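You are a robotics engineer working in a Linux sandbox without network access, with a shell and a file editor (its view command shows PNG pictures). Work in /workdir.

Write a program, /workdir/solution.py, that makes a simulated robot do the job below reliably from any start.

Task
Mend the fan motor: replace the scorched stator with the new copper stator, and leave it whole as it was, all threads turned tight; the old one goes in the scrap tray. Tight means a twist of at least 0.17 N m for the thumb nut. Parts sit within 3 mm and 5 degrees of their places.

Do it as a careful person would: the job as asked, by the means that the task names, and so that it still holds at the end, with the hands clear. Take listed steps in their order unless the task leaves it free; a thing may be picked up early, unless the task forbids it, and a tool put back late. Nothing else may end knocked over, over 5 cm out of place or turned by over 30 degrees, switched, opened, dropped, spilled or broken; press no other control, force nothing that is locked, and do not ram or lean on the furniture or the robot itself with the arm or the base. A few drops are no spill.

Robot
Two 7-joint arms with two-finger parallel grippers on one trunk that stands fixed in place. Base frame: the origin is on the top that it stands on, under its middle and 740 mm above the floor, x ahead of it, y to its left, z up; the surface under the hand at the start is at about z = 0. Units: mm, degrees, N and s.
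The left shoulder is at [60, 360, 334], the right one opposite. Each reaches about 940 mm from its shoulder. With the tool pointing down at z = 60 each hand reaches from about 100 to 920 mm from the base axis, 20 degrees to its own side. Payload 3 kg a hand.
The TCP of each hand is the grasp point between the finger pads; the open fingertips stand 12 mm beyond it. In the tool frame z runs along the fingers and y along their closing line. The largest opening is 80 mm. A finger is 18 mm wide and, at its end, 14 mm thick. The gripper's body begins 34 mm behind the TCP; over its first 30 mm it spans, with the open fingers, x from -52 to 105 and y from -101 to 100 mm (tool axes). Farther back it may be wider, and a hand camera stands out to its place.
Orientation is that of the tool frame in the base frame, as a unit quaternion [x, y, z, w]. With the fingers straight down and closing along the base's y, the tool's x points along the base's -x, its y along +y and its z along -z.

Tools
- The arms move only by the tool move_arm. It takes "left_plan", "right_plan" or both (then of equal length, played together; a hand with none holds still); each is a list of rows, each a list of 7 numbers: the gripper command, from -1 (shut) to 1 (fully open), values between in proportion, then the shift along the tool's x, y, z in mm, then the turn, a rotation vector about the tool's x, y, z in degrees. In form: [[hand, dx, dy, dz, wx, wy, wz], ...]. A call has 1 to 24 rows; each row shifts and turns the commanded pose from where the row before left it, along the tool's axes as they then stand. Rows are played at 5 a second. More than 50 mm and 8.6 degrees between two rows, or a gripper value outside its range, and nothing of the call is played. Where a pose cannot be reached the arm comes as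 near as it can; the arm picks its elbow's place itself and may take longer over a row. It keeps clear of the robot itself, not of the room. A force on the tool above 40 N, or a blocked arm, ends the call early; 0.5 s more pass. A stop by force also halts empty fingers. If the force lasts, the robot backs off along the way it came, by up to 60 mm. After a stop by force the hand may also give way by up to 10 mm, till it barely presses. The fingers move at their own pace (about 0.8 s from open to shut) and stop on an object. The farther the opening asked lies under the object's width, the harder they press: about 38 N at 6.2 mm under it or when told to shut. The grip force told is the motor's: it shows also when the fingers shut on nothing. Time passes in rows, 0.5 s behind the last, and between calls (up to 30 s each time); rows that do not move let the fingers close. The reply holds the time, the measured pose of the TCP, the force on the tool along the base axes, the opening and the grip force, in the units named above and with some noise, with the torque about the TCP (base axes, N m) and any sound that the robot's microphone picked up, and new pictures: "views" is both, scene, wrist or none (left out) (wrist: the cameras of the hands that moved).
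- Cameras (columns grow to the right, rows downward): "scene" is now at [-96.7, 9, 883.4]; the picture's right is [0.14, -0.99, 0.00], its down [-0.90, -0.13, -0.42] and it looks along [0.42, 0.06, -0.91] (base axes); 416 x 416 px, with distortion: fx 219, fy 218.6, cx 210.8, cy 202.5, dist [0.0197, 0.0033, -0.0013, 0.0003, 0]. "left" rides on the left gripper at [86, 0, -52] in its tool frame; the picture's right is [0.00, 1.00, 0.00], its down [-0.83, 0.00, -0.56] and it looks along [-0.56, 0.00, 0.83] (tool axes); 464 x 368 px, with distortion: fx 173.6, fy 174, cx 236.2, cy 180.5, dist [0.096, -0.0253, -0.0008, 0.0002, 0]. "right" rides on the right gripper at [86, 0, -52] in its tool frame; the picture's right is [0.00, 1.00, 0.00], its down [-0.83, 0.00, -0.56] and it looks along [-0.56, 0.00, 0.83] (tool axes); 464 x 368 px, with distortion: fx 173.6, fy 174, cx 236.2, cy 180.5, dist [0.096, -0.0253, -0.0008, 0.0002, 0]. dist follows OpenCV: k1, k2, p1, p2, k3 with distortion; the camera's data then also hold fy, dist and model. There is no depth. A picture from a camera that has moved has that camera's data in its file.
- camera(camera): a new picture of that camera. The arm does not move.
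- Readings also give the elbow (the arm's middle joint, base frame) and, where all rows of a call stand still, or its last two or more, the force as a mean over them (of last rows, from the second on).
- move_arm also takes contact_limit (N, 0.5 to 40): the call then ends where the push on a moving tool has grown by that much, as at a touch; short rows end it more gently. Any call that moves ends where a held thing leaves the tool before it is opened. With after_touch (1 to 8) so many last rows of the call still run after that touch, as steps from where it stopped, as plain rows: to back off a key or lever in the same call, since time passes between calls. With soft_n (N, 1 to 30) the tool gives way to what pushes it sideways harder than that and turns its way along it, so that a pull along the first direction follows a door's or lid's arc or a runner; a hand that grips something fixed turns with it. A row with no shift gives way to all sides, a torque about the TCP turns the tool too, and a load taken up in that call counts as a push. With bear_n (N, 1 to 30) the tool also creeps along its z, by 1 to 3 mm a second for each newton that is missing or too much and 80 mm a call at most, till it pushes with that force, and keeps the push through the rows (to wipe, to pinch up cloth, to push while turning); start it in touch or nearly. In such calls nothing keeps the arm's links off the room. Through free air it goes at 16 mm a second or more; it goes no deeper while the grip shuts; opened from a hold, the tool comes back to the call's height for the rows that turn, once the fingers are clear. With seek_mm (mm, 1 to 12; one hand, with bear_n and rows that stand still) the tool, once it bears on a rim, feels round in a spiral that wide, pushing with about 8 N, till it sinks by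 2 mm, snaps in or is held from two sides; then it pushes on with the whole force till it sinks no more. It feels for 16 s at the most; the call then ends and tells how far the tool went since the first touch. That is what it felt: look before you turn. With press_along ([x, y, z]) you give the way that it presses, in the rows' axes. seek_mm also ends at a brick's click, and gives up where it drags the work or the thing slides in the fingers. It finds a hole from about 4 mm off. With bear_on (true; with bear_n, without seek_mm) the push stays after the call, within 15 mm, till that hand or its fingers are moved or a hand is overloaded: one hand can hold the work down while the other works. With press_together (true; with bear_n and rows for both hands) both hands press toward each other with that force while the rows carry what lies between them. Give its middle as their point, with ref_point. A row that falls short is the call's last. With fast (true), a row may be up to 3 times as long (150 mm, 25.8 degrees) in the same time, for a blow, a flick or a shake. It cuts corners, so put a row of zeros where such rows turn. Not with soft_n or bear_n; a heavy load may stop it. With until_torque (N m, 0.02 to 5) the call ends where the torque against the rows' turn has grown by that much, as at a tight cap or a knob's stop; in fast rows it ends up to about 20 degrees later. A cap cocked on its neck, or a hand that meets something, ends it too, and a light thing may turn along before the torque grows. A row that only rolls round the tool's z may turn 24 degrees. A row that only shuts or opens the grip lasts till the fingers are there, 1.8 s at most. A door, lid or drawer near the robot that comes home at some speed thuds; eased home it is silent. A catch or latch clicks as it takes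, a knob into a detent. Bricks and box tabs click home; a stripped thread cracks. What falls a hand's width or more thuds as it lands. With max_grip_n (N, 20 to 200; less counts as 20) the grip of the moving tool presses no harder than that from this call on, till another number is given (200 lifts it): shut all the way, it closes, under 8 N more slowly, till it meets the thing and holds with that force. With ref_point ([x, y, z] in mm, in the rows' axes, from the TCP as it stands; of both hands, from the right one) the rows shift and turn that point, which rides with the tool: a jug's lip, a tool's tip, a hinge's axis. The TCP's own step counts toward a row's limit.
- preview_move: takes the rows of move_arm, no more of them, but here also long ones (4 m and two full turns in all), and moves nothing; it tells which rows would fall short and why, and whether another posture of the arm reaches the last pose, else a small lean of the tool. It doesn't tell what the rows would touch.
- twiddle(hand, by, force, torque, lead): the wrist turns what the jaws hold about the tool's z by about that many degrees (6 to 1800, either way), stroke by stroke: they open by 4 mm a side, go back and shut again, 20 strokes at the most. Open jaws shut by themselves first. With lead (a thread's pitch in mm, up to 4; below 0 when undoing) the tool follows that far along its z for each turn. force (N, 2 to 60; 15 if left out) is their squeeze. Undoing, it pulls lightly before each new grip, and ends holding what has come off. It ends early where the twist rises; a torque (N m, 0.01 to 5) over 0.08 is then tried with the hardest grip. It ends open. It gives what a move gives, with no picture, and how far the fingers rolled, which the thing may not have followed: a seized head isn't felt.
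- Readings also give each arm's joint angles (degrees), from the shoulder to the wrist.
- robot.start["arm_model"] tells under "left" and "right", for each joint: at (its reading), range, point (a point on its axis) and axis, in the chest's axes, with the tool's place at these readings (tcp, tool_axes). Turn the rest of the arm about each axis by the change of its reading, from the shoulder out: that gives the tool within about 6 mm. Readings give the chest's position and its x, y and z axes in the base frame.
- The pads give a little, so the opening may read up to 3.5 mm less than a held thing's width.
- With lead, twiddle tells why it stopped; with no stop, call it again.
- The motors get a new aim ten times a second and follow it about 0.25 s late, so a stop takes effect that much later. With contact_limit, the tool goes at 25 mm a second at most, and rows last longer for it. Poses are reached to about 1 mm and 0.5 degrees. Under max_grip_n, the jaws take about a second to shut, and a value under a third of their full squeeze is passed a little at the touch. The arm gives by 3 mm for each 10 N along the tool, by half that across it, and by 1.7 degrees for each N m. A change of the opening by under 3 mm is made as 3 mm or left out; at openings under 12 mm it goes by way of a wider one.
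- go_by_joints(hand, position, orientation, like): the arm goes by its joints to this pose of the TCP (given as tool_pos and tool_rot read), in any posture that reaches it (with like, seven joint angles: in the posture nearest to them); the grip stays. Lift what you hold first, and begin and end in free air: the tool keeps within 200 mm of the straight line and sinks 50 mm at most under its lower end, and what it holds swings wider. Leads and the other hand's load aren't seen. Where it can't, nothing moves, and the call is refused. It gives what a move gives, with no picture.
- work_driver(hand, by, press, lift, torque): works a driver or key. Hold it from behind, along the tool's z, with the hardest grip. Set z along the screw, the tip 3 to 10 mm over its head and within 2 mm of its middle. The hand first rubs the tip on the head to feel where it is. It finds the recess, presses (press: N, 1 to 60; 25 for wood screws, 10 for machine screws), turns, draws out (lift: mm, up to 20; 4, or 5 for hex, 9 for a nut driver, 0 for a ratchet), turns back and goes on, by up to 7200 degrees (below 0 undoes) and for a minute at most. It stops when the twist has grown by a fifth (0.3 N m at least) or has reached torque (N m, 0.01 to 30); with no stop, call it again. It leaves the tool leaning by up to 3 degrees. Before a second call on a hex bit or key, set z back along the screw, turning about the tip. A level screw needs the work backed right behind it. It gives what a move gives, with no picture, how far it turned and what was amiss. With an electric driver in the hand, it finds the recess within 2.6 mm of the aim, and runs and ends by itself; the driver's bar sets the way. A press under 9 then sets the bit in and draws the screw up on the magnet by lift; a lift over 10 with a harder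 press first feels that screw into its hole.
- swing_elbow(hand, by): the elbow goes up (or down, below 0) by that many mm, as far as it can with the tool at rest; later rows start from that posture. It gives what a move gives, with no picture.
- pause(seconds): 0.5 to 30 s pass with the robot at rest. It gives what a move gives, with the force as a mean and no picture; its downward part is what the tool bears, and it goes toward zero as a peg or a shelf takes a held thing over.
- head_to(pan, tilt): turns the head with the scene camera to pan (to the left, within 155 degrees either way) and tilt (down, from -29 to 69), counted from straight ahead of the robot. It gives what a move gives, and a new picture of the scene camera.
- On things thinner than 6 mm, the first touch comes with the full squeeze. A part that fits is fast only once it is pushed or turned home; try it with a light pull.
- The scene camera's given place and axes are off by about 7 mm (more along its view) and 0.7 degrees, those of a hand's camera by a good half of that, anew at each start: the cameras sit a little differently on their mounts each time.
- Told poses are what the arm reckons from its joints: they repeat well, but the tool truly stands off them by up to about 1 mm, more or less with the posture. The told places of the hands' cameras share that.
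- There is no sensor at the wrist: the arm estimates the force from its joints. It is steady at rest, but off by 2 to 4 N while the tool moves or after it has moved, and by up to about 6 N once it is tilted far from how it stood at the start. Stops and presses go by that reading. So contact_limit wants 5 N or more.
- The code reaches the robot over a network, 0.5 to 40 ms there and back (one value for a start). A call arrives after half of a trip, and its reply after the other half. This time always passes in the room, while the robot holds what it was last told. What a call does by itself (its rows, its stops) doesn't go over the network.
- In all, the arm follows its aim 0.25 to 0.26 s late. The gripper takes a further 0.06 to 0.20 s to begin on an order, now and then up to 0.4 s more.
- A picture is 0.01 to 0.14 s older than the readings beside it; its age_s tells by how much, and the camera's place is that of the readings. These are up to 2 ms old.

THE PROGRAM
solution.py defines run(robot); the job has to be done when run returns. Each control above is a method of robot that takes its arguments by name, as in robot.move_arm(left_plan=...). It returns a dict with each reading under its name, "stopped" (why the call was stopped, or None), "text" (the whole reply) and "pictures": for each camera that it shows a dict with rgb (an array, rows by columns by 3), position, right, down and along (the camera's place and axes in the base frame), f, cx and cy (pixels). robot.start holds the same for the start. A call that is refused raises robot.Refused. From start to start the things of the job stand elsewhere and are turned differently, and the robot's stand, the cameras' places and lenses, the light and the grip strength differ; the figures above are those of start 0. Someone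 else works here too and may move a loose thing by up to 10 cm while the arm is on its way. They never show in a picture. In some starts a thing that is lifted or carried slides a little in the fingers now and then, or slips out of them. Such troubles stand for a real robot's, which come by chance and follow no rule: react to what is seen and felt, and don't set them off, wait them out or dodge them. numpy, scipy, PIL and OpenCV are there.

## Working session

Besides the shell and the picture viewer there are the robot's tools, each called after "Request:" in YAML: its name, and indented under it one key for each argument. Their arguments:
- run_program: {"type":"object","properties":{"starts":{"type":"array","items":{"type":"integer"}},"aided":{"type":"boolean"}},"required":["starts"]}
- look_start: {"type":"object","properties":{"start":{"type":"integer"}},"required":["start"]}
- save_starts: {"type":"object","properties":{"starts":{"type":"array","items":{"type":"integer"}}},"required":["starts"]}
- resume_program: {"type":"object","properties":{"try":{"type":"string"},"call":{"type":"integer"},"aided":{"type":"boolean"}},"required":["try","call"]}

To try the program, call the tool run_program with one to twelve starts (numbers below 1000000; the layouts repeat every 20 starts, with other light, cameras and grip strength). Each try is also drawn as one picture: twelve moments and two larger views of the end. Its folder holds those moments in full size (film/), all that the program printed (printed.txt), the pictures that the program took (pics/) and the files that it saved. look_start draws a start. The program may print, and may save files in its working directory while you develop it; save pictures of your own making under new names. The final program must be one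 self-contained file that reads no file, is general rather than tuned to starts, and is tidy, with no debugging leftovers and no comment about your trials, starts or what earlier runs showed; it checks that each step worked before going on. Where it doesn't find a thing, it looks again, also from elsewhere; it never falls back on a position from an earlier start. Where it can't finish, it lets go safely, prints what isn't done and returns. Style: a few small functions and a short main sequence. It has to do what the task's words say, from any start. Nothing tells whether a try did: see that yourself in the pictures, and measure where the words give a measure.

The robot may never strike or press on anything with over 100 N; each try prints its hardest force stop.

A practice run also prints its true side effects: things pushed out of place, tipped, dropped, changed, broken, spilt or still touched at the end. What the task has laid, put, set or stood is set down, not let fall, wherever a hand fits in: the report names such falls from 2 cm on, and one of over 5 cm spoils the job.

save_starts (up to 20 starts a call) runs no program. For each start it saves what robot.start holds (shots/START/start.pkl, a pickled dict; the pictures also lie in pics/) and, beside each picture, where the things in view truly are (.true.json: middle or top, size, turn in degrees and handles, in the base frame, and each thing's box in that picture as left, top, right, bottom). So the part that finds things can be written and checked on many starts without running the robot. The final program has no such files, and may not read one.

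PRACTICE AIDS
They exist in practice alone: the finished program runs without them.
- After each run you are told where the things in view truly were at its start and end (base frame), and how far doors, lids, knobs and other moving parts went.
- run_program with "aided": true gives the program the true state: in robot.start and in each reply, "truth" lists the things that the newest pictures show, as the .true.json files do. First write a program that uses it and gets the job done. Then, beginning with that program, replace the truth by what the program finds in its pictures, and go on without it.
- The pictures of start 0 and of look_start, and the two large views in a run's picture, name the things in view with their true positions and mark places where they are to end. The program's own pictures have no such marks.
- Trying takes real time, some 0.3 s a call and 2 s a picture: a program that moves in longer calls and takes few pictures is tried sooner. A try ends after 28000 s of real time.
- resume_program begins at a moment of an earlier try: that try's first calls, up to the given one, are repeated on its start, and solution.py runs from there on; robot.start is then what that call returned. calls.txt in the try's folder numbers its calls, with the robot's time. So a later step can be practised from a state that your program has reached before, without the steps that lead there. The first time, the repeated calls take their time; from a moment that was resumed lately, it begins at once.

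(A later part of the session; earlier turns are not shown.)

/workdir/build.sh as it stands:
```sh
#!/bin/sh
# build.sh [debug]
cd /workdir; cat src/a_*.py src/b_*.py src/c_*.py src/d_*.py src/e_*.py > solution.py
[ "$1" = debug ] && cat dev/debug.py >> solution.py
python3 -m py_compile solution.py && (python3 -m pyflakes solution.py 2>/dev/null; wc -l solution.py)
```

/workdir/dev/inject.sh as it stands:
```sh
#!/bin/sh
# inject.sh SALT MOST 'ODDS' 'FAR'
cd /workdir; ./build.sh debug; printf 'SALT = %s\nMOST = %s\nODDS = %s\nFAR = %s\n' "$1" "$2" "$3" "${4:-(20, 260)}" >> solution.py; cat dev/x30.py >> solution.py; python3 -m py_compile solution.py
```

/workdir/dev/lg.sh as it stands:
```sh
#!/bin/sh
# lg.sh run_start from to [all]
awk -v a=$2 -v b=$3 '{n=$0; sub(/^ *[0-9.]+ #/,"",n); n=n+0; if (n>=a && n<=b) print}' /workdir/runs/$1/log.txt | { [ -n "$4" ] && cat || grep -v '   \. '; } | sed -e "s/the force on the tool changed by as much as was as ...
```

```bash
cd /workdir && W=175 dev/lg.sh 053_start248 276 292 all | cut -c8-; echo; W=175 dev/lg.sh 053_start259 323 338 all | cut -c8-; echo; grep -h "seek_mm" runs/04[4-9]_start*/log.txt runs/05*_start*/log.txt | sed -e "s/.*seek_mm': 4} \[[^,]*,[^,]*, \([0-9]*\).*touch: \(\[[^]]*\]\).*hand): \(.\{12\}\).*/z \1 \2 \3/" | cut -c1-60 | sort | head -60 | paste - - -
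```

```text
#277 r move 1 [388.5 -31.6 48.5 56.2 0.1 -0.4] o 55.9 F [-0.5 0.1 -3.6] Tz -0.08 q [66 22 -17 142 20 17 -26] 
#278 r move 22 [185.7 104.1 143.5 82.8 -0.1 0.3] o 55.9 F [-0.6 0.0 -1.8] Tz 0.02 q [90 7 -14 141 4 31 -11] 
#279 r move 1 pic [185.8 104.1 143.6 82.8 -0.1 0.3] o 55.9 F [-0.7 -0.1 -2.1] Tz 0.01 q [90 7 -14 141 4 31 -11] 
#279 spot motor True [0.8] [181.6 77.6 0.4 -96.9] err [0.6 0.6 0.4] yaw 0.1 tilt 0
#280 r move 1 pic [185.8 104.1 143.5 82.8 -0.1 0.3] o 55.9 F [-0.6 0.2 -2.1] Tz 0.02 q [90 7 -14 141 4 31 -11] 
#280 inhand new stator fit 0.73 seen [ 9.7 -0.4 -27.3 -0.1 0.2 -0. ] kept [ 9.8 0. -27. 0. 0. 0. ] err [-0. 1.8 -0.5] yaw -0.2 tilt 1
#280 inhand new stator fit 0.69 seen [ 10.9 0. -28.5 -0. 0.5 0. ] kept [ 9.8 0. -27. 0. 0. 0. ] err [-0. 1.8 -0.5] yaw -0.2 tilt 1
#281 r move 10 [181.1 68.3 81.4 82.8 0.2 -0.2] o 55.9 F [1.0 -0.1 -2.1] Tz 0.04 q [91 13 -15 147 10 19 -15] 
#282 r move 16 cl [180.0 68.0 57.2 83.0 -0.1 -0.2] o 55.9 F [1.1 1.0 -2.8] Tz 0.13 q [89 17 -12 146 13 16 -17] ["stopped in row 15: TOUCH
#283 r move 8 cl [180.5 68.5 57.3 83.0 -0.1 -0.2] o 55.9 F [-1.4 2.0 -1.0] Tz 0.22 q [89 17 -12 146 12 16 -17] ["stopped in row 4: TOUCH
#284 r move 4 {'bear_n': 10 'seek_mm': 4} [176.4 68.0 53.9 83.0 0.0 -1.1] o 55.9 F [0.7 1.6 -2.5] Tz -0.01 q [90 18 -12 146 11 15 -15] ['the right tool went since the f
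#285 r move 3 cl [176.4 68.0 53.9 83.0 0.0 -1.1] o 55.9 F [0.7 1.0 -3.0] Tz -0.02 q [90 18 -12 146 11 15 -15] ["stopped in row 3: TOUCH
#286 r move 5 cl [176.4 68.0 53.9 83.0 0.0 -1.1] o 55.9 F [0.6 1.2 -3.2] Tz -0.01 q [89 18 -12 146 11 15 -15] ["stopped in row 4: TOUCH
#286 lower True [-4.1 0.1 -0.5 -0.1 0. -1.1]
#287 r move 1 [176.4 68.1 53.9 83.0 0.0 -1.1] o 67.8 F [0.2 0.4 -0.7] Tz 0.0 q [89 18 -12 146 11 15 -15] 
#288 r move 4 [176.7 68.1 98.4 83.1 -0.1 -1.1] o 67.8 F [-0.2 1.3 0.2] Tz -0.04 q [92 10 -16 148 5 21 -11] 
#289 r move 1 pic [176.9 68.2 98.2 83.0 -0.1 -1.0] o 67.8 F [-0.1 1.2 0.2] Tz -0.04 q [92 10 -16 148 5 21 -11] 
#289 spot motor True [0.67] [179.1 77.3 0.4 -97. ] err [0.1 1.4 0.4] yaw -0.0 tilt 0
#290 r move 1 pic [176.9 68.2 98.2 83.0 -0.1 -1.0] o 67.8 F [0.0 1.2 0.3] Tz -0.04 q [92 10 -16 148 5 21 -11] 
#290 STEP install ['rotor' 'motor' 18.0 0] cpu 20
#292 r move 1 [176.9 68.2 98.2 83.0 -0.1 -1.0] o 29.8 F [-0.2 1.4 0.4] Tz -0.05 q [92 10 -16 148 5 21 -11] 

#324 r move 1 [151.8 -5.7 48.4 133.3 -0.1 -0.5] o 55.9 F [0.9 -0.2 -5.4] Tz -0.02 q [68 12 5 160 -9 7 -50] 
#325 r move 17 [237.2 131.3 141.7 155.2 0.2 -0.0] o 55.9 F [0.2 0.2 -3.8] Tz 0.11 q [58 13 11 133 -5 33 -81] 
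#326 r move 1 pic [237.1 131.2 141.7 155.2 0.2 -0.0] o 55.9 F [0.1 0.3 -3.7] Tz 0.12 q [58 13 11 133 -5 33 -81] 
#326 spot motor True [0.8] [260.5 120.6 0.2 -25.3] err [0.5 0.6 0.2] yaw -0.3 tilt 0
#327 r move 1 pic [237.1 131.2 141.6 155.2 0.2 -0.0] o 55.9 F [0.2 0.2 -3.9] Tz 0.13 q [58 13 11 133 -5 33 -81] 
#327 inhand new stator fit 0.78 seen [ 9.8 -0.7 -27.5 -0.1 -0.2 -0. ] kept [ 9.7 0. -27.2 0. 0. 0. ] err [-0.7 0.3 -0.7] yaw 0.2 tilt 0
#327 inhand new stator fit 0.72 seen [ 12.3 0.1 -29.7 -0. 0.3 0. ] kept [ 9.7 0. -27.2 0. 0. 0. ] err [-0.7 0.3 -0.7] yaw 0.2 tilt 0
#328 r move 9 [268.9 116.1 80.9 154.8 -0.3 0.3] o 55.9 F [0.2 -0.1 -4.5] Tz 0.21 q [55 21 9 132 -7 26 -83] 
#329 r move 16 cl [268.8 116.9 57.6 154.7 -0.1 0.0] o 55.9 F [-0.6 0.3 -5.3] Tz 0.2 q [58 25 7 132 -7 23 -83] ["stopped in row 15: TOUCH
#330 r move 9 cl [268.7 116.6 57.1 154.7 -0.1 0.0] o 55.9 F [-0.1 -0.4 -5.5] Tz 0.26 q [58 25 7 132 -7 23 -83] ["stopped in row 4: TOUCH
#331 r move 4 {'bear_n': 10 'seek_mm': 4} [267.4 115.3 53.3 153.8 0.1 -0.0] o 55.9 F [-0.6 0.5 -3.6] Tz 0.17 q [57 25 7 132 -8 22 -81] ['the right tool went since the f
#332 r move 2 cl [267.5 115.3 53.3 153.8 0.1 0.1] o 55.9 F [-0.2 0.4 -4.4] Tz 0.15 q [57 25 7 132 -8 22 -81] ["stopped in row 2: TOUCH
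#333 r move 4 cl [267.4 115.2 53.3 153.9 0.1 -0.0] o 55.9 F [0.3 0.4 -4.1] Tz 0.19 q [57 25 7 132 -8 22 -81] ["stopped in row 3: TOUCH
#333 lower True [-1.8 -1.3 -1.2 -0.8 0.1 -0. ]
#334 r move 1 [267.4 115.3 53.3 153.9 0.1 -0.0] o 67.6 F [0.4 0.9 -1.7] Tz 0.19 q [57 25 7 132 -8 22 -81] 
#335 r move 4 [267.7 115.3 98.0 153.8 0.1 -0.0] o 67.6 F [-0.4 -0.4 -1.7] Tz -0.08 q [55 19 9 133 -7 27 -82] 
#336 r move 1 pic [267.7 115.4 98.2 153.8 0.1 -0.0] o 67.6 F [-0.5 -0.4 -1.6] Tz -0.07 q [55 19 9 133 -7 27 -82] 
#336 spot motor True [0.63] [258.7 120.3 0.6 -26.2] err [-0.3 1.3 0.6] yaw -0.2 tilt 0
#337 r move 1 pic [267.6 115.4 98.1 153.8 0.1 -0.0] o 67.6 F [-0.6 -0.3 -1.7] Tz -0.07 q [55 19 9 133 -7 27 -82] 
#337 STEP install ['rotor' 'motor' 18.0 0] cpu 25

 475.1 #282    . r move 4 {'bear_n': 10, 'seek_mm': 4} [361.	 509.4 #11    . r move 4 {'bear_n': 10, 'seek_mm': 4} [229.0	 545.6 #330    . r move 4 {'bear_n': 10, 'seek_mm': 4} [230.
 579.0 #343    . r move 4 {'bear_n': 10, 'seek_mm': 4} [226.	 636.1 #384    . r move 4 {'bear_n': 10, 'seek_mm': 4} [317.	 654.2 #381    . r move 4 {'bear_n': 10, 'seek_mm': 4} [228.
 679.5 #367    . r move 4 {'bear_n': 10, 'seek_mm': 4} [373.	 686.6 #393    . r move 4 {'bear_n': 10, 'seek_mm': 4} [227.	 764.5 #432    . r move 4 {'bear_n': 10, 'seek_mm': 4} [229.
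 797.2 #444    . r move 4 {'bear_n': 10, 'seek_mm': 4} [224.	 872.1 #482    . r move 4 {'bear_n': 10, 'seek_mm': 4} [234.	 904.7 #494    . r move 4 {'bear_n': 10, 'seek_mm': 4} [225.
z 101 [10.1, -28.0, -26.2] it sank and 	z 53 [-1.3, -1.1, -0.1] the force on	z 53 [-1.3, 0.1, -2.8] the force on
z 53 [-2.3, -0.4, -3.3] it sank and 	z 53 [-2.3, -1.5, 0.0] it sank and 	z 53 [-3.8, -0.5, 0.3] the force on
z 53 [0.3, 1.7, -0.3] the force on	z 55 [-0.7, -1.2, -3.4] it sank and 	z 55 [0.6, 0.0, -8.0] it sank and 
z 94 [-0.5, -0.6, -13.5] it sank and 		
```

```bash
cd /workdir && dev/inject.sh 7 2 "{'thumb nut':0.2,'bracket':0.3,'rotor':0.4,'scorched stator':0.25,'new stator':0.4}" '(15, 300)'
```

```text
1854 solution.py
```

Request:
run_program:
  starts: [260,261,262,263,264,265,266,267,268,269,270,271]
  aided: true

```text
start 260: the program ran to its end; ended at 1064 s after 619 calls; force stops 0; side effects: none; picture: runs/054_start260/film.png
truly, at the start (base frame, mm): motor base middle [255.0, 141.0, 52.0], turned -132.0 degrees; copper stator middle [314.0, -30.0, 20.0], turned 19.0 degrees; bearing bracket middle [255.0, 141.0, 82.0], turned -132.0 degrees; thumb nut middle [287.0, 176.0, 101.0], turned -132.0 degrees; thumb nut middle [223.0, 105.0, 101.0], turned -132.0 degrees; scorched stator middle [255.0, 141.0, 47.0], turned -132.0 degrees; scrap top [290.0, -170.0, 4.0], turned -90.0 degrees; fan motor leaflet middle [558.0, 180.0, 133.0], turned -100.0 degrees; rotor block middle [360.0, 270.0, 10.0], turned -90.0 degrees; scrap tray middle [290.0, -170.0, 11.0], turned -90.0 degrees
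truly, at the end (base frame, mm): motor base middle [257.0, 138.0, 52.0], turned -134.0 degrees; copper stator middle [258.0, 138.0, 47.0], turned -44.0 degrees; rotor middle [257.0, 138.0, 71.0], turned -116.0 degrees; bearing bracket middle [257.0, 138.0, 82.0], turned -134.0 degrees; thumb nut middle [290.0, 173.0, 101.0], turned -4.0 degrees; thumb nut middle [224.0, 103.0, 101.0], turned -176.0 degrees; scorched stator middle [292.0, -172.0, 24.0], turned -45.0 degrees; scrap top [290.0, -170.0, 4.0], turned -90.0 degrees
Trying again: the thumb nut slipped out of the fingers.
Trying again: the rotor slipped out of the fingers.

start 261: the program ran to its end; ended at 1730 s after 860 calls; force stops 0; side effects: none; picture: runs/054_start261/film.png
truly, at the start (base frame, mm): motor base middle [325.0, -93.0, 52.0], turned -94.0 degrees; copper stator middle [164.0, -1.0, 20.0], turned 153.0 degrees; bearing bracket middle [325.0, -93.0, 82.0], turned -94.0 degrees; scorched stator middle [325.0, -93.0, 47.0], turned -94.0 degrees; scrap top [170.0, -135.0, 4.0], turned -50.0 degrees; fan motor leaflet middle [562.0, 2.0, 133.0], turned -88.0 degrees; iron yoke middle [380.0, -540.0, 12.0], turned -90.0 degrees; transformer leaflet middle [569.0, -750.0, 133.0], turned -90.0 degrees; fibre spacer middle [292.0, -498.0, 20.0], turned -90.0 degrees; primary coil middle [290.0, -405.0, 14.0], turned -90.0 degrees; fibre spacer middle [292.0, -582.0, 20.0], turned -90.0 degrees; spacer board middle [250.0, -540.0, 9.0], turned -90.0 degrees
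truly, at the end (base frame, mm): motor base middle [324.0, -94.0, 52.0], turned -97.0 degrees; copper stator middle [323.0, -93.0, 47.0], turned 173.0 degrees; bearing bracket middle [323.0, -94.0, 82.0], turned -98.0 degrees; thumb nut middle [330.0, -46.0, 101.0], turned -46.0 degrees; thumb nut middle [318.0, -141.0, 101.0], turned 30.0 degrees; scorched stator middle [152.0, -132.0, 24.0], turned -65.0 degrees; scrap top [153.0, -132.0, 4.0], turned -50.0 degrees
Trying again: the scorched stator slipped out of the fingers.
Trying again: the thumb nut slipped out of the fingers.
Trying again: the thumb nut slipped out of the fingers.

start 262: the program ran to its end; ended at 1304 s after 723 calls; force stops 0; side effects: none; picture: runs/054_start262/film.png
truly, at the start (base frame, mm): motor base middle [329.0, 26.0, 52.0], turned -60.0 degrees; copper stator middle [203.0, -127.0, 20.0], turned 124.0 degrees; bearing bracket middle [329.0, 26.0, 82.0], turned -60.0 degrees; thumb nut middle [305.0, 67.0, 101.0], turned -60.0 degrees; thumb nut middle [353.0, -16.0, 101.0], turned -60.0 degrees; scorched stator middle [329.0, 26.0, 47.0], turned -60.0 degrees; scrap top [240.0, -270.0, 4.0], turned -90.0 degrees; fan motor leaflet middle [526.0, -65.0, 133.0], turned -87.0 degrees; rotor block middle [310.0, 170.0, 10.0], turned -90.0 degrees
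truly, at the end (base frame, mm): motor base middle [330.0, 26.0, 52.0], turned -62.0 degrees; copper stator middle [330.0, 26.0, 47.0], turned -151.0 degrees; rotor middle [330.0, 26.0, 71.0], turned -62.0 degrees; bearing bracket middle [331.0, 26.0, 82.0], turned -62.0 degrees; thumb nut middle [307.0, 68.0, 101.0], turned -126.0 degrees; thumb nut middle [353.0, -16.0, 101.0], turned 68.0 degrees; scorched stator middle [240.0, -269.0, 24.0], turned -120.0 degrees; scrap top [240.0, -270.0, 4.0], turned -90.0 degrees
Trying again: the thumb nut slipped out of the fingers.
Trying again: the bracket slipped out of the fingers.
Trying again: the fingers did not close on the bracket.

start 263: the program ran to its end; ended at 1187 s after 654 calls; force stops 0; side effects: none; picture: runs/054_start263/film.png
truly, at the start (base frame, mm): motor base middle [328.0, 31.0, 52.0], turned -117.0 degrees; copper stator middle [190.0, 109.0, 20.0], turned -106.0 degrees; rotor middle [328.0, 31.0, 71.0], turned -117.0 degrees; bearing bracket middle [328.0, 31.0, 82.0], turned -117.0 degrees; thumb nut middle [350.0, 74.0, 101.0], turned -117.0 degrees; thumb nut middle [306.0, -11.0, 101.0], turned -117.0 degrees; scorched stator middle [328.0, 31.0, 47.0], turned -117.0 degrees; scrap top [112.0, -154.0, 4.0], turned -42.0 degrees; fan motor leaflet middle [534.0, 99.0, 133.0], turned -91.0 degrees; rotor block middle [310.0, 220.0, 10.0], turned -90.0 degrees
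truly, at the end (base frame, mm): motor base middle [328.0, 32.0, 52.0], turned -116.0 degrees; copper stator middle [327.0, 32.0, 47.0], turned -116.0 degrees; rotor middle [328.0, 32.0, 71.0], turned -114.0 degrees; bearing bracket middle [327.0, 32.0, 82.0], turned -116.0 degrees; thumb nut middle [349.0, 75.0, 101.0], turned -18.0 degrees; thumb nut middle [307.0, -11.0, 101.0], turned -86.0 degrees; scorched stator middle [114.0, -153.0, 24.0], turned -147.0 degrees; scrap top [112.0, -154.0, 4.0], turned -42.0 degrees
Trying again: the rotor slipped out of the fingers.
Trying again: the new stator slipped out of the fingers.

start 264: the program ran to its end; ended at 1483 s after 769 calls; force stops 0; side effects: none; picture: runs/054_start264/film.png
truly, at the start (base frame, mm): motor base middle [350.0, 82.0, 52.0], turned -113.0 degrees; copper stator middle [195.0, 81.0, 20.0], turned -16.0 degrees; bearing bracket middle [350.0, 82.0, 82.0], turned -113.0 degrees; scorched stator middle [350.0, 82.0, 47.0], turned -113.0 degrees; scrap top [187.0, -114.0, 4.0], turned 146.0 degrees; fan motor leaflet middle [556.0, 171.0, 133.0], turned -87.0 degrees; rotor block middle [360.0, 270.0, 10.0], turned -90.0 degrees
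truly, at the end (base frame, mm): motor base middle [352.0, 81.0, 52.0], turned -114.0 degrees; copper stator middle [352.0, 81.0, 47.0], turned -24.0 degrees; rotor middle [352.0, 81.0, 71.0], turned -101.0 degrees; bearing bracket middle [352.0, 81.0, 82.0], turned -114.0 degrees; thumb nut middle [371.0, 125.0, 101.0], turned 168.0 degrees; thumb nut middle [332.0, 37.0, 101.0], turned 2.0 degrees; scorched stator middle [188.0, -114.0, 24.0], turned -109.0 degrees; scrap top [187.0, -114.0, 4.0], turned 146.0 degrees
Trying again: the rotor slipped out of the fingers.

start 265: the program ran to its end; ended at 1472 s after 755 calls; force stops 0; side effects: none; picture: runs/054_start265/film.png
truly, at the start (base frame, mm): motor base middle [150.0, 51.0, 52.0], turned -80.0 degrees; copper stator middle [298.0, -19.0, 20.0], turned 18.0 degrees; bearing bracket middle [150.0, 51.0, 82.0], turned -80.0 degrees; thumb nut middle [141.0, 98.0, 101.0], turned -80.0 degrees; thumb nut middle [158.0, 3.0, 101.0], turned -80.0 degrees; scorched stator middle [150.0, 51.0, 47.0], turned -80.0 degrees; scrap top [290.0, -170.0, 4.0], turned -90.0 degrees; fan motor leaflet middle [579.0, 51.0, 133.0], turned -91.0 degrees; rotor block middle [360.0, 270.0, 10.0], turned -90.0 degrees; scrap tray middle [290.0, -170.0, 11.0], turned -90.0 degrees
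truly, at the end (base frame, mm): motor base middle [149.0, 50.0, 52.0], turned -81.0 degrees; copper stator middle [149.0, 50.0, 47.0], turned -80.0 degrees; rotor middle [148.0, 50.0, 71.0], turned 104.0 degrees; bearing bracket middle [148.0, 49.0, 82.0], turned -80.0 degrees; thumb nut middle [141.0, 97.0, 101.0], turned 102.0 degrees; thumb nut middle [157.0, 3.0, 101.0], turned 175.0 degrees; scorched stator middle [290.0, -169.0, 24.0], turned 180.0 degrees; scrap top [290.0, -170.0, 4.0], turned -90.0 degrees
Trying again: the scorched stator slipped out of the fingers.
Trying again: the rotor slipped out of the fingers.

start 266: the program ran to its end; ended at 1397 s after 746 calls; force stops 0; side effects: none; picture: runs/054_start266/film.png
truly, at the start (base frame, mm): motor base middle [321.0, 120.0, 52.0], turned -59.0 degrees; copper stator middle [328.0, -43.0, 20.0], turned 142.0 degrees; bearing bracket middle [321.0, 120.0, 82.0], turned -59.0 degrees; thumb nut middle [297.0, 161.0, 101.0], turned -59.0 degrees; thumb nut middle [346.0, 78.0, 101.0], turned -59.0 degrees; scorched stator middle [321.0, 120.0, 47.0], turned -59.0 degrees; scrap top [290.0, -170.0, 4.0], turned -90.0 degrees; fan motor leaflet middle [579.0, 121.0, 133.0], turned -90.0 degrees; rotor block middle [360.0, 270.0, 10.0], turned -90.0 degrees; scrap tray middle [290.0, -170.0, 11.0], turned -90.0 degrees; primary coil middle [340.0, -405.0, 14.0], turned -90.0 degrees
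truly, at the end (base frame, mm): motor base middle [321.0, 121.0, 52.0], turned -58.0 degrees; copper stator middle [322.0, 120.0, 47.0], turned -148.0 degrees; rotor middle [322.0, 120.0, 71.0], turned 109.0 degrees; bearing bracket middle [322.0, 121.0, 82.0], turned -58.0 degrees; thumb nut middle [296.0, 161.0, 101.0], turned -129.0 degrees; thumb nut middle [347.0, 80.0, 101.0], turned -159.0 degrees; scorched stator middle [292.0, -170.0, 24.0], turned -14.0 degrees; scrap top [290.0, -170.0, 4.0], turned -90.0 degrees
Trying again: the rotor slipped out of the fingers.
Trying again: the new stator slipped out of the fingers.

start 267: the program ran to its end; ended at 816 s after 409 calls; force stops 0; side effects: none; picture: runs/054_start267/film.png
truly, at the start (base frame, mm): motor base middle [188.0, 138.0, 52.0], turned -115.0 degrees; copper stator middle [295.0, -67.0, 20.0], turned -169.0 degrees; bearing bracket middle [188.0, 138.0, 82.0], turned -115.0 degrees; thumb nut middle [168.0, 95.0, 101.0], turned -115.0 degrees; scorched stator middle [188.0, 138.0, 47.0], turned -115.0 degrees; scrap top [152.0, -163.0, 4.0], turned -132.0 degrees; fan motor leaflet middle [570.0, -41.0, 133.0], turned -99.0 degrees; rotor block middle [360.0, 170.0, 10.0], turned -90.0 degrees
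truly, at the end (base frame, mm): motor base middle [188.0, 139.0, 52.0], turned -114.0 degrees; copper stator middle [295.0, -67.0, 20.0], turned -169.0 degrees; rotor middle [188.0, 139.0, 71.0], turned -114.0 degrees; thrust collar middle [188.0, 139.0, 82.0], turned -114.0 degrees; bearing bracket middle [316.0, 347.0, 20.0], turned 15.0 degrees; thumb nut middle [329.0, 80.0, 7.0], turned -162.0 degrees; thumb nut middle [296.0, 24.0, 7.0], turned 172.0 degrees; scorched stator middle [188.0, 139.0, 47.0], turned -114.0 degrees; scrap top [152.0, -163.0, 4.0], turned -132.0 degrees
Trying again: the bracket slipped out of the fingers.
Trying again: the right hand fell short of [340. 369.  63. 150.   5.  -0.].
Trying again: the right hand fell short of [349. 339.  59. 105. -21.  -0.].
Trying again: the right hand fell short of [270.   0. 400. 105.   0.   0.].
Trying again: the right hand fell short of [270.   0. 400. 105.   0.   0.].
Trying again: the right hand fell short of [270.   0. 400. 105.   0.   0.].
Giving up: the right hand fell short of [270.   0. 400. 105.   0.   0.]. Not done: take the bracket off; stand the rotor in its block; scrap the scorched stator; fit the new stator; fit the rotor; fit the collar; fit the bracket; screw a thumb nut on tight; screw a thumb nut on tight; put the motor back in its place.

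start 268: the program ran to its end; ended at 1298 s after 741 calls; force stops 0; side effects: none; picture: runs/054_start268/film.png
truly, at the start (base frame, mm): motor base middle [180.0, 77.0, 52.0], turned -97.0 degrees; copper stator middle [393.0, -25.0, 20.0], turned 146.0 degrees; bearing bracket middle [180.0, 77.0, 82.0], turned -97.0 degrees; thumb nut middle [186.0, 125.0, 101.0], turned -97.0 degrees; thumb nut middle [174.0, 30.0, 101.0], turned -97.0 degrees; scorched stator middle [180.0, 77.0, 47.0], turned -97.0 degrees; scrap top [261.0, -87.0, 4.0], turned -23.0 degrees; fan motor leaflet middle [623.0, -6.0, 133.0], turned -93.0 degrees; rotor block middle [360.0, 270.0, 10.0], turned -90.0 degrees; scrap tray middle [261.0, -87.0, 11.0], turned -23.0 degrees
truly, at the end (base frame, mm): motor base middle [180.0, 76.0, 52.0], turned -97.0 degrees; copper stator middle [180.0, 76.0, 47.0], turned 172.0 degrees; rotor middle [180.0, 76.0, 71.0], turned -98.0 degrees; bearing bracket middle [180.0, 77.0, 82.0], turned -98.0 degrees; thumb nut middle [186.0, 124.0, 101.0], turned 155.0 degrees; thumb nut middle [174.0, 29.0, 101.0], turned -143.0 degrees; scorched stator middle [261.0, -88.0, 24.0], turned -98.0 degrees; scrap top [261.0, -87.0, 4.0], turned -23.0 degrees
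Trying again: the rotor slipped out of the fingers.
Trying again: the new stator slipped out of the fingers.

start 269: the program ran to its end; ended at 1103 s after 633 calls; force stops 0; side effects: none; picture: runs/054_start269/film.png
truly, at the start (base frame, mm): motor base middle [326.0, -11.0, 52.0], turned -86.0 degrees; copper stator middle [160.0, -42.0, 20.0], turned -56.0 degrees; bearing bracket middle [326.0, -11.0, 82.0], turned -86.0 degrees; thumb nut middle [323.0, 37.0, 101.0], turned -86.0 degrees; thumb nut middle [330.0, -58.0, 101.0], turned -86.0 degrees; scorched stator middle [326.0, -11.0, 47.0], turned -86.0 degrees; scrap top [240.0, -220.0, 4.0], turned -90.0 degrees; fan motor leaflet middle [558.0, 38.0, 133.0], turned -93.0 degrees; primary coil middle [290.0, -455.0, 14.0], turned -90.0 degrees; scrap tray middle [240.0, -220.0, 11.0], turned -90.0 degrees; fibre spacer middle [292.0, -548.0, 20.0], turned -90.0 degrees; iron yoke middle [380.0, -590.0, 12.0], turned -90.0 degrees; spacer board middle [250.0, -590.0, 9.0], turned -90.0 degrees; rotor block middle [310.0, 220.0, 10.0], turned -90.0 degrees; fibre spacer middle [292.0, -632.0, 20.0], turned -90.0 degrees
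truly, at the end (base frame, mm): motor base middle [327.0, -10.0, 52.0], turned -86.0 degrees; copper stator middle [327.0, -10.0, 47.0], turned -86.0 degrees; rotor middle [327.0, -10.0, 71.0], turned -85.0 degrees; thrust collar middle [327.0, -10.0, 82.0], turned -85.0 degrees; bearing bracket middle [327.0, -10.0, 82.0], turned -86.0 degrees; thumb nut middle [324.0, 38.0, 101.0], turned -132.0 degrees; thumb nut middle [330.0, -58.0, 101.0], turned -167.0 degrees; scorched stator middle [240.0, -219.0, 24.0], turned -90.0 degrees; scrap top [240.0, -220.0, 4.0], turned -90.0 degrees
Trying again: the thumb nut slipped out of the fingers.
Trying again: the bracket slipped out of the fingers.

start 270: the program ran to its end; ended at 1720 s after 868 calls; force stops 1, the hardest at 40 N; side effects: none; picture: runs/054_start270/film.png
truly, at the start (base frame, mm): motor base middle [166.0, 67.0, 52.0], turned -113.0 degrees; copper stator middle [324.0, 26.0, 20.0], turned -29.0 degrees; bearing bracket middle [166.0, 67.0, 82.0], turned -113.0 degrees; thumb nut middle [185.0, 111.0, 101.0], turned -113.0 degrees; thumb nut middle [147.0, 22.0, 101.0], turned -113.0 degrees; scorched stator middle [166.0, 67.0, 47.0], turned -113.0 degrees; scrap top [290.0, -170.0, 4.0], turned -90.0 degrees; fan motor leaflet middle [542.0, 160.0, 133.0], turned -100.0 degrees; rotor block middle [360.0, 270.0, 10.0], turned -90.0 degrees
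truly, at the end (base frame, mm): motor base middle [169.0, 67.0, 52.0], turned -113.0 degrees; copper stator middle [169.0, 66.0, 47.0], turned -23.0 degrees; rotor middle [169.0, 66.0, 71.0], turned -40.0 degrees; bearing bracket middle [169.0, 67.0, 82.0], turned -114.0 degrees; thumb nut middle [188.0, 111.0, 101.0], turned -124.0 degrees; thumb nut middle [149.0, 22.0, 101.0], turned 163.0 degrees; scorched stator middle [293.0, -170.0, 24.0], turned -14.0 degrees; scrap top [290.0, -170.0, 4.0], turned -90.0 degrees
Trying again: the thumb nut slipped out of the fingers.
Trying again: the bracket slipped out of the fingers.
Trying again: the bracket slipped out of the fingers.
Trying again: the rotor slipped out of the fingers.
Trying again: the thumb nut slipped out of the fingers.

start 271: the program ran to its end; ended at 1416 s after 749 calls; force stops 0; side effects: none; picture: runs/054_start271/film.png
truly, at the start (base frame, mm): motor base middle [310.0, 105.0, 52.0], turned -103.0 degrees; copper stator middle [184.0, -38.0, 20.0], turned 23.0 degrees; rotor middle [310.0, 105.0, 71.0], turned -103.0 degrees; bearing bracket middle [310.0, 105.0, 82.0], turned -103.0 degrees; thumb nut middle [321.0, 152.0, 101.0], turned -103.0 degrees; thumb nut middle [300.0, 58.0, 101.0], turned -103.0 degrees; scorched stator middle [310.0, 105.0, 47.0], turned -103.0 degrees; scrap top [153.0, 123.0, 4.0], turned 8.0 degrees; fan motor leaflet middle [529.0, 166.0, 133.0], turned -93.0 degrees; rotor block middle [310.0, 320.0, 10.0], turned -90.0 degrees
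truly, at the end (base frame, mm): motor base middle [312.0, 104.0, 52.0], turned -104.0 degrees; copper stator middle [312.0, 104.0, 47.0], turned -14.0 degrees; rotor middle [312.0, 104.0, 71.0], turned 137.0 degrees; bearing bracket middle [313.0, 104.0, 82.0], turned -104.0 degrees; thumb nut middle [323.0, 151.0, 101.0], turned 34.0 degrees; thumb nut middle [301.0, 58.0, 101.0], turned 54.0 degrees; scorched stator middle [154.0, 123.0, 24.0], turned -112.0 degrees; scrap top [153.0, 123.0, 4.0], turned 8.0 degrees
Trying again: the rotor slipped out of the fingers.
Trying again: the bracket slipped out of the fingers.
```

```bash
cd /workdir && n=$(grep -m1 -o '#[0-9]* FOUND' runs/054_start267/log.txt | tr -dc 0-9); W=200 dev/lg.sh 054_start267 $n 1000 | grep -v 'spot\|locate' | cut -c1-130; W=215 dev/lg.sh 054_start267 $((n+1)) $((n+130)) all | grep -v 'preview\|spot\|locate' | awk '{print}' | cut -c8-150 | head -50
```

```text
 428.6 #243 FOUND bracket None [-36.0 89.0 23.0] tilt 122 fit 0.50 err [ 0.3 1.1 -0.7] yaw 0.5 tilt 121
 465.0 #251 ODD bracket 8 [280.0 105.0 30.0 192.0 -7.0 -1.0] o 8.0 rest 84
 465.7 #252 inhand bracket fit 0.63 seen [ 11.1 -29.2 5.9 -90. 0.1 114.7] kept [ 11. -29. 4.9 -90. -0. 115. ] err [ 0.4 0.7 -0.7] 
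 478.2 #262 lower True [ 0.7 -0. 3.5 -0.1 0.2 -0.1]
 480.5 #264 LOST bracket at [-219.0 36.0 16.0]
 499.6 #274 FOUND bracket None [-242.0 33.0 19.0] tilt 90 fit 0.53 err [ 1.2 1.1 -0.9] yaw -0.1 tilt 90
 540.8 #289 ODD bracket 8 [286.0 342.0 18.0 75.0 5.0 0.0] o 8.0 rest 84
 541.5 #290 inhand bracket fit 0.27 seen [-11.8 -29. 10.8 -90. -0. -85.3] kept [-11.8 -29. -0.4 -90. 0. -85. ] err [ 0.4 1. -1. ] 
 552.4 #298 lower True [-0.3 0.5 2.5 -0.1 0. -0.1]
 554.6 #300 LOST bracket at [-240.0 56.0 16.0]
 584.5 #314 FOUND bracket None [-244.0 32.0 19.0] tilt 90 fit 0.51 err [ 0.8 1.1 -0.8] yaw -0.1 tilt 90
 613.3 #318 PRINT Trying again: the right hand fell short of [340. 369. 63. 150. 5. -0.].
 644.1 #330 ODD bracket 8 [314.0 318.0 20.0 -30.0 -5.0 0.0] o 8.0 rest 84
 644.9 #331 inhand bracket fit 0.69 seen [ 11.7 29.2 -0.8 -89.9 -0. 84.6] kept [ 11.4 29. -2. -90. -0. 85. ] err [ 0.2 -0.2 -0.7] 
 661.6 #340 lower True [0.5 0.4 2.3 0.1 0.2 0.1]
 663.9 #342 LOST bracket at [-223.0 18.0 16.0]
 691.6 #356 FOUND bracket None [-244.0 32.0 20.0] tilt 90 fit 0.54 err [ 0.2 1.2 -0.2] yaw 0.4 tilt 90
 729.0 #371 ODD bracket 8 [318.0 317.0 26.0 30.0 20.0 -0.0] o 8.0 rest 84
 729.7 #372 inhand bracket fit 0.30 seen [ -7.5 29.1 -6.7 -89.9 0. -70.3] kept [ -7.2 29. -8.8 -90. 0. -70. ] err [ 1. 0.5 -0.1] y
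 740.6 #380 lower True [-0.3 0.4 2.9 -0. 0.1 0.1]
 742.9 #382 LOST bracket at [-224.0 47.0 16.0]
 762.5 #392 FOUND bracket None [-246.0 30.0 18.0] tilt 79 fit 0.57 err [-0.3 4.9 -1.9] yaw 0.0 tilt 90
 796.6 #400 PRINT Trying again: the right hand fell short of [349. 339. 59. 105. -21. -0.].
 797.8 #401 PRINT Trying again: the right hand fell short of [270. 0. 400. 105. 0. 0.].
 799.0 #402 PRINT Trying again: the right hand fell short of [270. 0. 400. 105. 0. 0.].
 800.0 #403 PRINT Trying again: the right hand fell short of [270. 0. 400. 105. 0. 0.].
 800.9 #404 PRINT Giving up: the right hand fell short of [270. 0. 400. 105. 0. 0.]. Not done: take the bracket off; stand the rot
 816.3 #409 END cpu 180
#246 r move 1 [237.7 118.0 189.7 -159.3 -0.0 0.1] o 22.0 F [1.9 -1.5 0.9] Tz 0.02 q [51 6 17 134 -3 39 -128] 
#247 r move 9 [283.5 105.7 67.0 -168.5 -6.9 -0.5] o 22.0 F [-1.2 -1.4 2.7] Tz 0.21 q [51 24 11 130 1 29 -131] 
#248 r move 4 cl [282.7 106.4 54.9 -168.4 -6.7 -0.6] o 22.0 F [-0.9 -1.2 2.5] Tz 0.1 q [51 26 11 130 1 28 -130] 
#249 r move 9 cl [279.1 105.8 29.6 -168.2 -6.8 -0.5] o 22.0 F [-0.6 -1.1 1.4] Tz 0.11 q [52 29 11 129 0 25 -130] 
#250 r move 1 [280.0 105.1 29.6 -168.4 -6.7 -0.6] o 22.0 F [-1.3 -0.8 1.4] Tz 0.29 q [51 29 11 129 0 25 -130] 
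#251 r move 1 grip [280.1 105.1 29.6 -168.4 -6.7 -0.6] o 8.0 F [-1.1 -0.9 1.5] Tz 0.3 q [51 29 11 130 0 24 -130] 
#251 ODD bracket 8 [280.0 105.0 30.0 192.0 -7.0 -1.0] o 8.0 rest 84
#252 r move 1 pic [280.1 105.1 29.6 -168.4 -6.7 -0.6] o 8.0 F [-0.9 -0.9 1.5] Tz 0.31 q [51 29 11 130 0 24 -130] 
#252 inhand bracket fit 0.63 seen [ 11.1 -29.2 5.9 -90. 0.1 114.7] kept [ 11. -29. 4.9 -90. -0. 115. ] err [ 0.4 0.7 -0.7] yaw 0.6 tilt 121
#253 r move 2 [279.9 105.4 39.3 -168.5 -6.9 -0.5] o 8.0 F [-0.6 -1.5 -1.8] Tz 0.05 q [53 28 9 130 2 26 -131] 
#254 r move 1 [279.4 105.3 43.6 -168.4 -6.9 -0.5] o 8.0 F [-0.9 -0.5 -2.2] Tz -0.09 q [53 27 9 130 2 26 -131] 
#258 r move 1 [279.9 105.7 51.2 -168.4 -6.9 -0.4] o 8.0 F [-1.2 -1.2 -2.3] Tz 0.08 q [53 26 10 130 2 27 -131] 
#259 r move 19 [341.8 328.9 33.5 -104.9 31.2 0.4] o 8.0 F [-1.0 -0.5 -0.5] Tz 0.02 q [54 54 10 95 -33 0 -163] 
#260 r move 2 [341.8 328.8 33.6 -104.9 31.2 0.4] o 8.0 F [-1.0 -0.5 -0.5] Tz 0.04 q [54 54 10 95 -33 0 -163] 
#261 r move 11 cl [341.5 329.6 21.8 -105.0 31.4 -0.1] o 8.0 F [-1.9 -0.3 0.3] Tz 0.02 q [54 56 10 94 -33 0 -163] ["stopped in row 10: TOUCH
#262 r move 9 cl [341.6 328.7 21.7 -105.1 31.2 -0.1] o 8.0 F [-1.6 -0.6 0.5] Tz 0.02 q [54 56 10 94 -34 0 -163] ["stopped in row 6: TOUCH
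#262 lower True [ 0.7 -0. 3.5 -0.1 0.2 -0.1]
#263 r move 1 [341.6 328.7 21.6 -105.1 31.2 -0.1] o 20.0 F [-1.7 -0.4 -0.2] Tz 0.02 q [54 56 10 94 -34 0 -163] 
#264 r move 4 [341.5 328.6 66.7 -104.9 30.7 0.2] o 20.0 F [-0.7 -1.0 -1.4] Tz 0.03 q [51 50 14 97 -34 3 -163] 
#264 LOST bracket at [-219.0 36.0 16.0]
#265 r move 1 [341.6 328.7 66.9 -104.9 30.7 0.2] o 80.0 F [-0.7 -0.7 -0.7] Tz 0.02 q [51 50 14 97 -34 3 -163] 
#266 r move 5 [341.8 328.8 149.9 -105.0 30.5 0.2] o 80.0 F [-0.1 -0.8 -1.3] Tz 0.18 q [45 41 22 101 -33 11 -165] 
#267 r move 24 [417.1 347.0 150.1 138.6 15.2 -0.2] o 80.0 F [-0.1 -1.4 0.3] Tz 0.0 q [69 72 -7 29 -7 83 -71] ['right hand out of reach approach
#268 r move 1 pic [417.0 346.9 149.6 138.8 15.2 -0.2] o 80.0 F [-0.3 -1.3 0.2] Tz 0.01 q [69 72 -7 29 -7 83 -71] 
#269 r move 10 [373.9 322.4 190.2 85.4 0.0 0.2] o 80.0 F [-0.3 -1.0 0.3] Tz 0.02 q [74 46 -14 71 11 63 -25] 
#270 r move 1 pic [373.9 322.5 189.9 85.4 0.0 0.2] o 80.0 F [-0.5 -1.1 0.3] Tz 0.01 q [74 46 -14 71 11 63 -25] 
#271 r move 15 [334.9 388.9 189.6 174.8 0.3 -0.1] o 80.0 F [-0.4 -0.9 0.4] Tz 0.08 q [69 61 0 43 0 75 -104] 
#272 r move 1 pic [334.8 388.9 189.8 174.7 0.3 -0.1] o 80.0 F [-0.3 -1.0 0.4] Tz 0.07 q [69 61 0 43 0 75 -104] 
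#273 r move 9 [270.5 325.5 189.5 -154.7 0.1 -0.1] o 80.0 F [-1.4 -1.1 0.9] Tz 0.21 q [69 38 4 84 -3 57 -130] 
#274 r move 1 pic [270.4 325.6 189.4 -154.8 0.0 -0.1] o 80.0 F [-1.3 -1.2 0.8] Tz 0.2 q [69 38 4 84 -3 57 -130] 
#274 FOUND bracket None [-242.0 33.0 19.0] tilt 90 fit 0.53 err [ 1.2 1.1 -0.9] yaw -0.1 tilt 90
#283 r move 1 [270.4 325.6 189.4 -154.8 0.0 -0.1] o 22.0 F [-1.4 -0.9 0.6] Tz 0.19 q [69 38 4 84 -3 57 -130] 
#284 r move 24 [286.8 345.0 85.3 74.9 5.1 0.1] o 22.0 F [-1.5 -0.2 0.2] Tz 0.08 q [72 55 0 68 0 61 -2] 
#285 r move 1 [286.9 345.1 62.7 74.9 5.1 0.1] o 22.0 F [-1.5 -0.5 0.8] Tz 0.09 q [72 57 0 67 0 59 -2] 
#286 r move 5 cl [286.5 344.2 45.0 74.9 5.1 0.1] o 22.0 F [-2.3 -0.7 1.0] Tz 0.09 q [72 59 0 67 0 58 -2] 
#287 r move 9 cl [286.2 342.7 19.7 74.9 5.1 0.1] o 22.0 F [0.2 -0.5 0.7] Tz -0.15 q [72 62 0 66 0 56 -2] 
#288 r move 1 [286.2 342.7 19.7 74.9 5.1 0.1] o 22.0 F [0.1 -0.6 0.6] Tz -0.13 q [72 62 0 66 0 56 -2] 
#289 r move 1 grip [286.1 342.5 18.5 74.9 5.1 0.1] o 8.0 F [0.3 -0.6 0.6] Tz 0.09 q [72 62 0 66 0 56 -2] 
#289 ODD bracket 8 [286.0 342.0 18.0 75.0 5.0 0.0] o 8.0 rest 84
#290 r move 1 pic [286.1 342.5 18.5 74.9 5.1 0.1] o 8.0 F [0.1 -0.7 0.7] Tz 0.08 q [72 62 0 66 0 56 -2] 
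#290 inhand bracket fit 0.27 seen [-11.8 -29. 10.8 -90. -0. -85.3] kept [-11.8 -29. -0.4 -90. 0. -85. ] err [ 0.4 1. -1. ] yaw -0.1 tilt 90
#291 r move 2 [286.2 342.0 29.1 74.9 5.1 0.1] o 8.0 F [-0.6 -1.1 -1.6] Tz -0.03 q [71 60 0 67 0 56 -2] 
#292 r move 1 [285.9 342.2 31.0 74.9 5.1 0.1] o 8.0 F [0.2 -0.6 -1.5] Tz -0.04 q [71 60 0 67 0 56 -2] 
#294 r move 1 [286.1 342.3 40.1 74.9 5.2 0.2] o 8.0 F [0.6 -1.5 -1.9] Tz -0.03 q [71 59 0 68 0 57 -2] 
#295 r move 13 [312.4 317.2 32.7 149.9 -0.7 0.1] o 8.0 F [-1.2 -0.5 -0.9] Tz 0.16 q [57 55 14 80 -16 46 -72] 
#296 r move 2 [312.4 317.1 32.6 149.9 -0.7 0.1] o 8.0 F [-0.8 0.0 -0.9] Tz 0.06 q [57 55 14 80 -16 46 -72] 
#297 r move 11 cl [312.2 317.7 19.9 150.5 -1.1 -0.1] o 8.0 F [-0.6 0.1 1.1] Tz 0.08 q [57 57 14 79 -16 45 -72] ["stopped in row 10: TOUCH
#298 r move 8 cl [311.9 317.2 19.8 149.9 -1.0 -0.1] o 8.0 F [0.0 -0.7 1.7] Tz 0.06 q [57 56 14 80 -16 45 -72] ["stopped in row 5: TOUCH
#298 lower True [-0.3 0.5 2.5 -0.1 0. -0.1]
#299 r move 1 [311.9 317.2 19.8 149.9 -1.0 -0.1] o 20.0 F [-0.1 -1.1 1.1] Tz 0.07 q [57 56 14 80 -16 45 -72] 
```

```bash
cd /workdir && W=330 dev/lg.sh 054_start267 393 409 all | grep -v 'spot\|locate' | cut -c8-300 | sed 's/ F \[[^]]*\] Tz [-0-9.]*//' | head -30
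```

```text
#393 preview row 1 2 3 4 (row 1: joint 4 at its end (1 is at the shoulder); short by 19.0 mm and 28.0 degrees; another posture of the arm reaches the last pose)
#394 preview row 1 2 3 4 (row 1: joint 4 at its end (1 is at the shoulder); short by 3.0 mm and 6.0 degrees; no clear posture reaches the last pose from here)
#395 preview row 2 3 4 (row 2: joint 4 at its end (1 is at the shoulder); short by 13.0 mm and 49.0 degrees; no clear posture reaches the last pose from here)
#396 preview row 2 3 4 (row 2: joint 4 at its end (1 is at the shoulder); short by 11.0 mm and 48.0 degrees; no clear posture reaches the last pose from here)
#397 preview row 2 3 4 (row 2: joint 4 at its end (1 is at the shoulder); short by 12.0 mm and 50.0 degrees; no clear posture reaches the last pose from here)
#398 preview row 1 2 3 4 (row 1: joint 4 at its end (1 is at the shoulder); short by 4.0 mm and 8.0 degrees; another posture of the arm reaches the last pose)
#399 r move 1 [304.9 398.0 190.0 -154.7 -0.1 0.3] o 22.4 q [71 79 4 10 -4 90 -132] 
#400 r move 21 [318.4 383.7 150.4 176.7 -6.0 0.4] o 22.4 q [67 85 29 5 -23 91 -106] ['right hand out of reach approached as far as the arm can: row 6 (row 6: joint 4 at its end (1 is at the shoulder); short by 4.0 mm and 3.0 degrees)']
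#400 PRINT Trying again: the right hand fell short of [349. 339. 59. 105. -21. -0.].
#401 r move 24 [318.9 383.2 150.1 176.8 -6.0 0.4] o 22.4 q [67 85 32 5 -27 92 -106] ['right hand out of reach approached as far as the arm can: row 1 (row 1: joint 4 at its end (1 is at the shoulder); short by 13.0 mm and 2.0 degrees)']
#401 PRINT Trying again: the right hand fell short of [270. 0. 400. 105. 0. 0.].
#402 r move 24 [317.8 382.8 150.1 176.3 -6.0 1.1] o 22.4 q [66 84 36 7 -31 92 -105] ['right hand out of reach approached as far as the arm can: row 1 (row 1: joint 4 at its end (1 is at the shoulder); short by 13.0 mm and 2.0 degrees)']
#402 PRINT Trying again: the right hand fell short of [270. 0. 400. 105. 0. 0.].
#403 r move 24 [318.7 382.1 150.3 175.8 -6.2 1.1] o 22.4 q [66 85 40 6 -35 92 -104] ['right hand out of reach approached as far as the arm can: row 1 (row 1: joint 4 at its end (1 is at the shoulder); short by 13.0 mm and 2.0 degrees)']
#403 PRINT Trying again: the right hand fell short of [270. 0. 400. 105. 0. 0.].
#404 r move 24 [319.9 381.5 150.4 175.8 -6.2 1.0] o 22.4 q [66 85 44 6 -39 92 -104] ['right hand out of reach approached as far as the arm can: row 1 (row 1: joint 4 at its end (1 is at the shoulder); short by 13.0 mm and 2.0 degrees)']
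#404 PRINT Giving up: the right hand fell short of [270. 0. 400. 105. 0. 0.]. Not done: take the bracket off; stand the rotor in its block; scrap the scorched stator; fit the new stator; fit the rotor; fit the collar; fit the bracket; screw a thumb nut on tight; screw a thumb nut on tight; pu
#405 r move 5 [324.9 384.3 219.4 175.6 -3.8 1.3] o 22.4 q [60 76 53 18 -47 94 -100] 
#406 r go_b 0 {'hand': 'right'} [320.2 381.8 219.7 175.6 -0.2 0.1] o 22.4 q [69 55 2 50 -1 75 -104] 
#407 r move 24 [278.1 54.3 219.4 115.2 -0.2 -0.4] o 22.4 q [65 -4 -3 141 0 41 -52] 
#408 r move 12 [270.5 -1.0 399.3 105.0 -0.2 -0.1] o 22.4 q [67 -25 -7 134 -3 70 -42] 
#409 r go_b 0 {'hand': 'right'} [467.6 -469.4 743.8 29.7 -0.0 0.1] o 22.4 q [46 0 -61 52 0 128 -44] 
#409 END cpu 180
```

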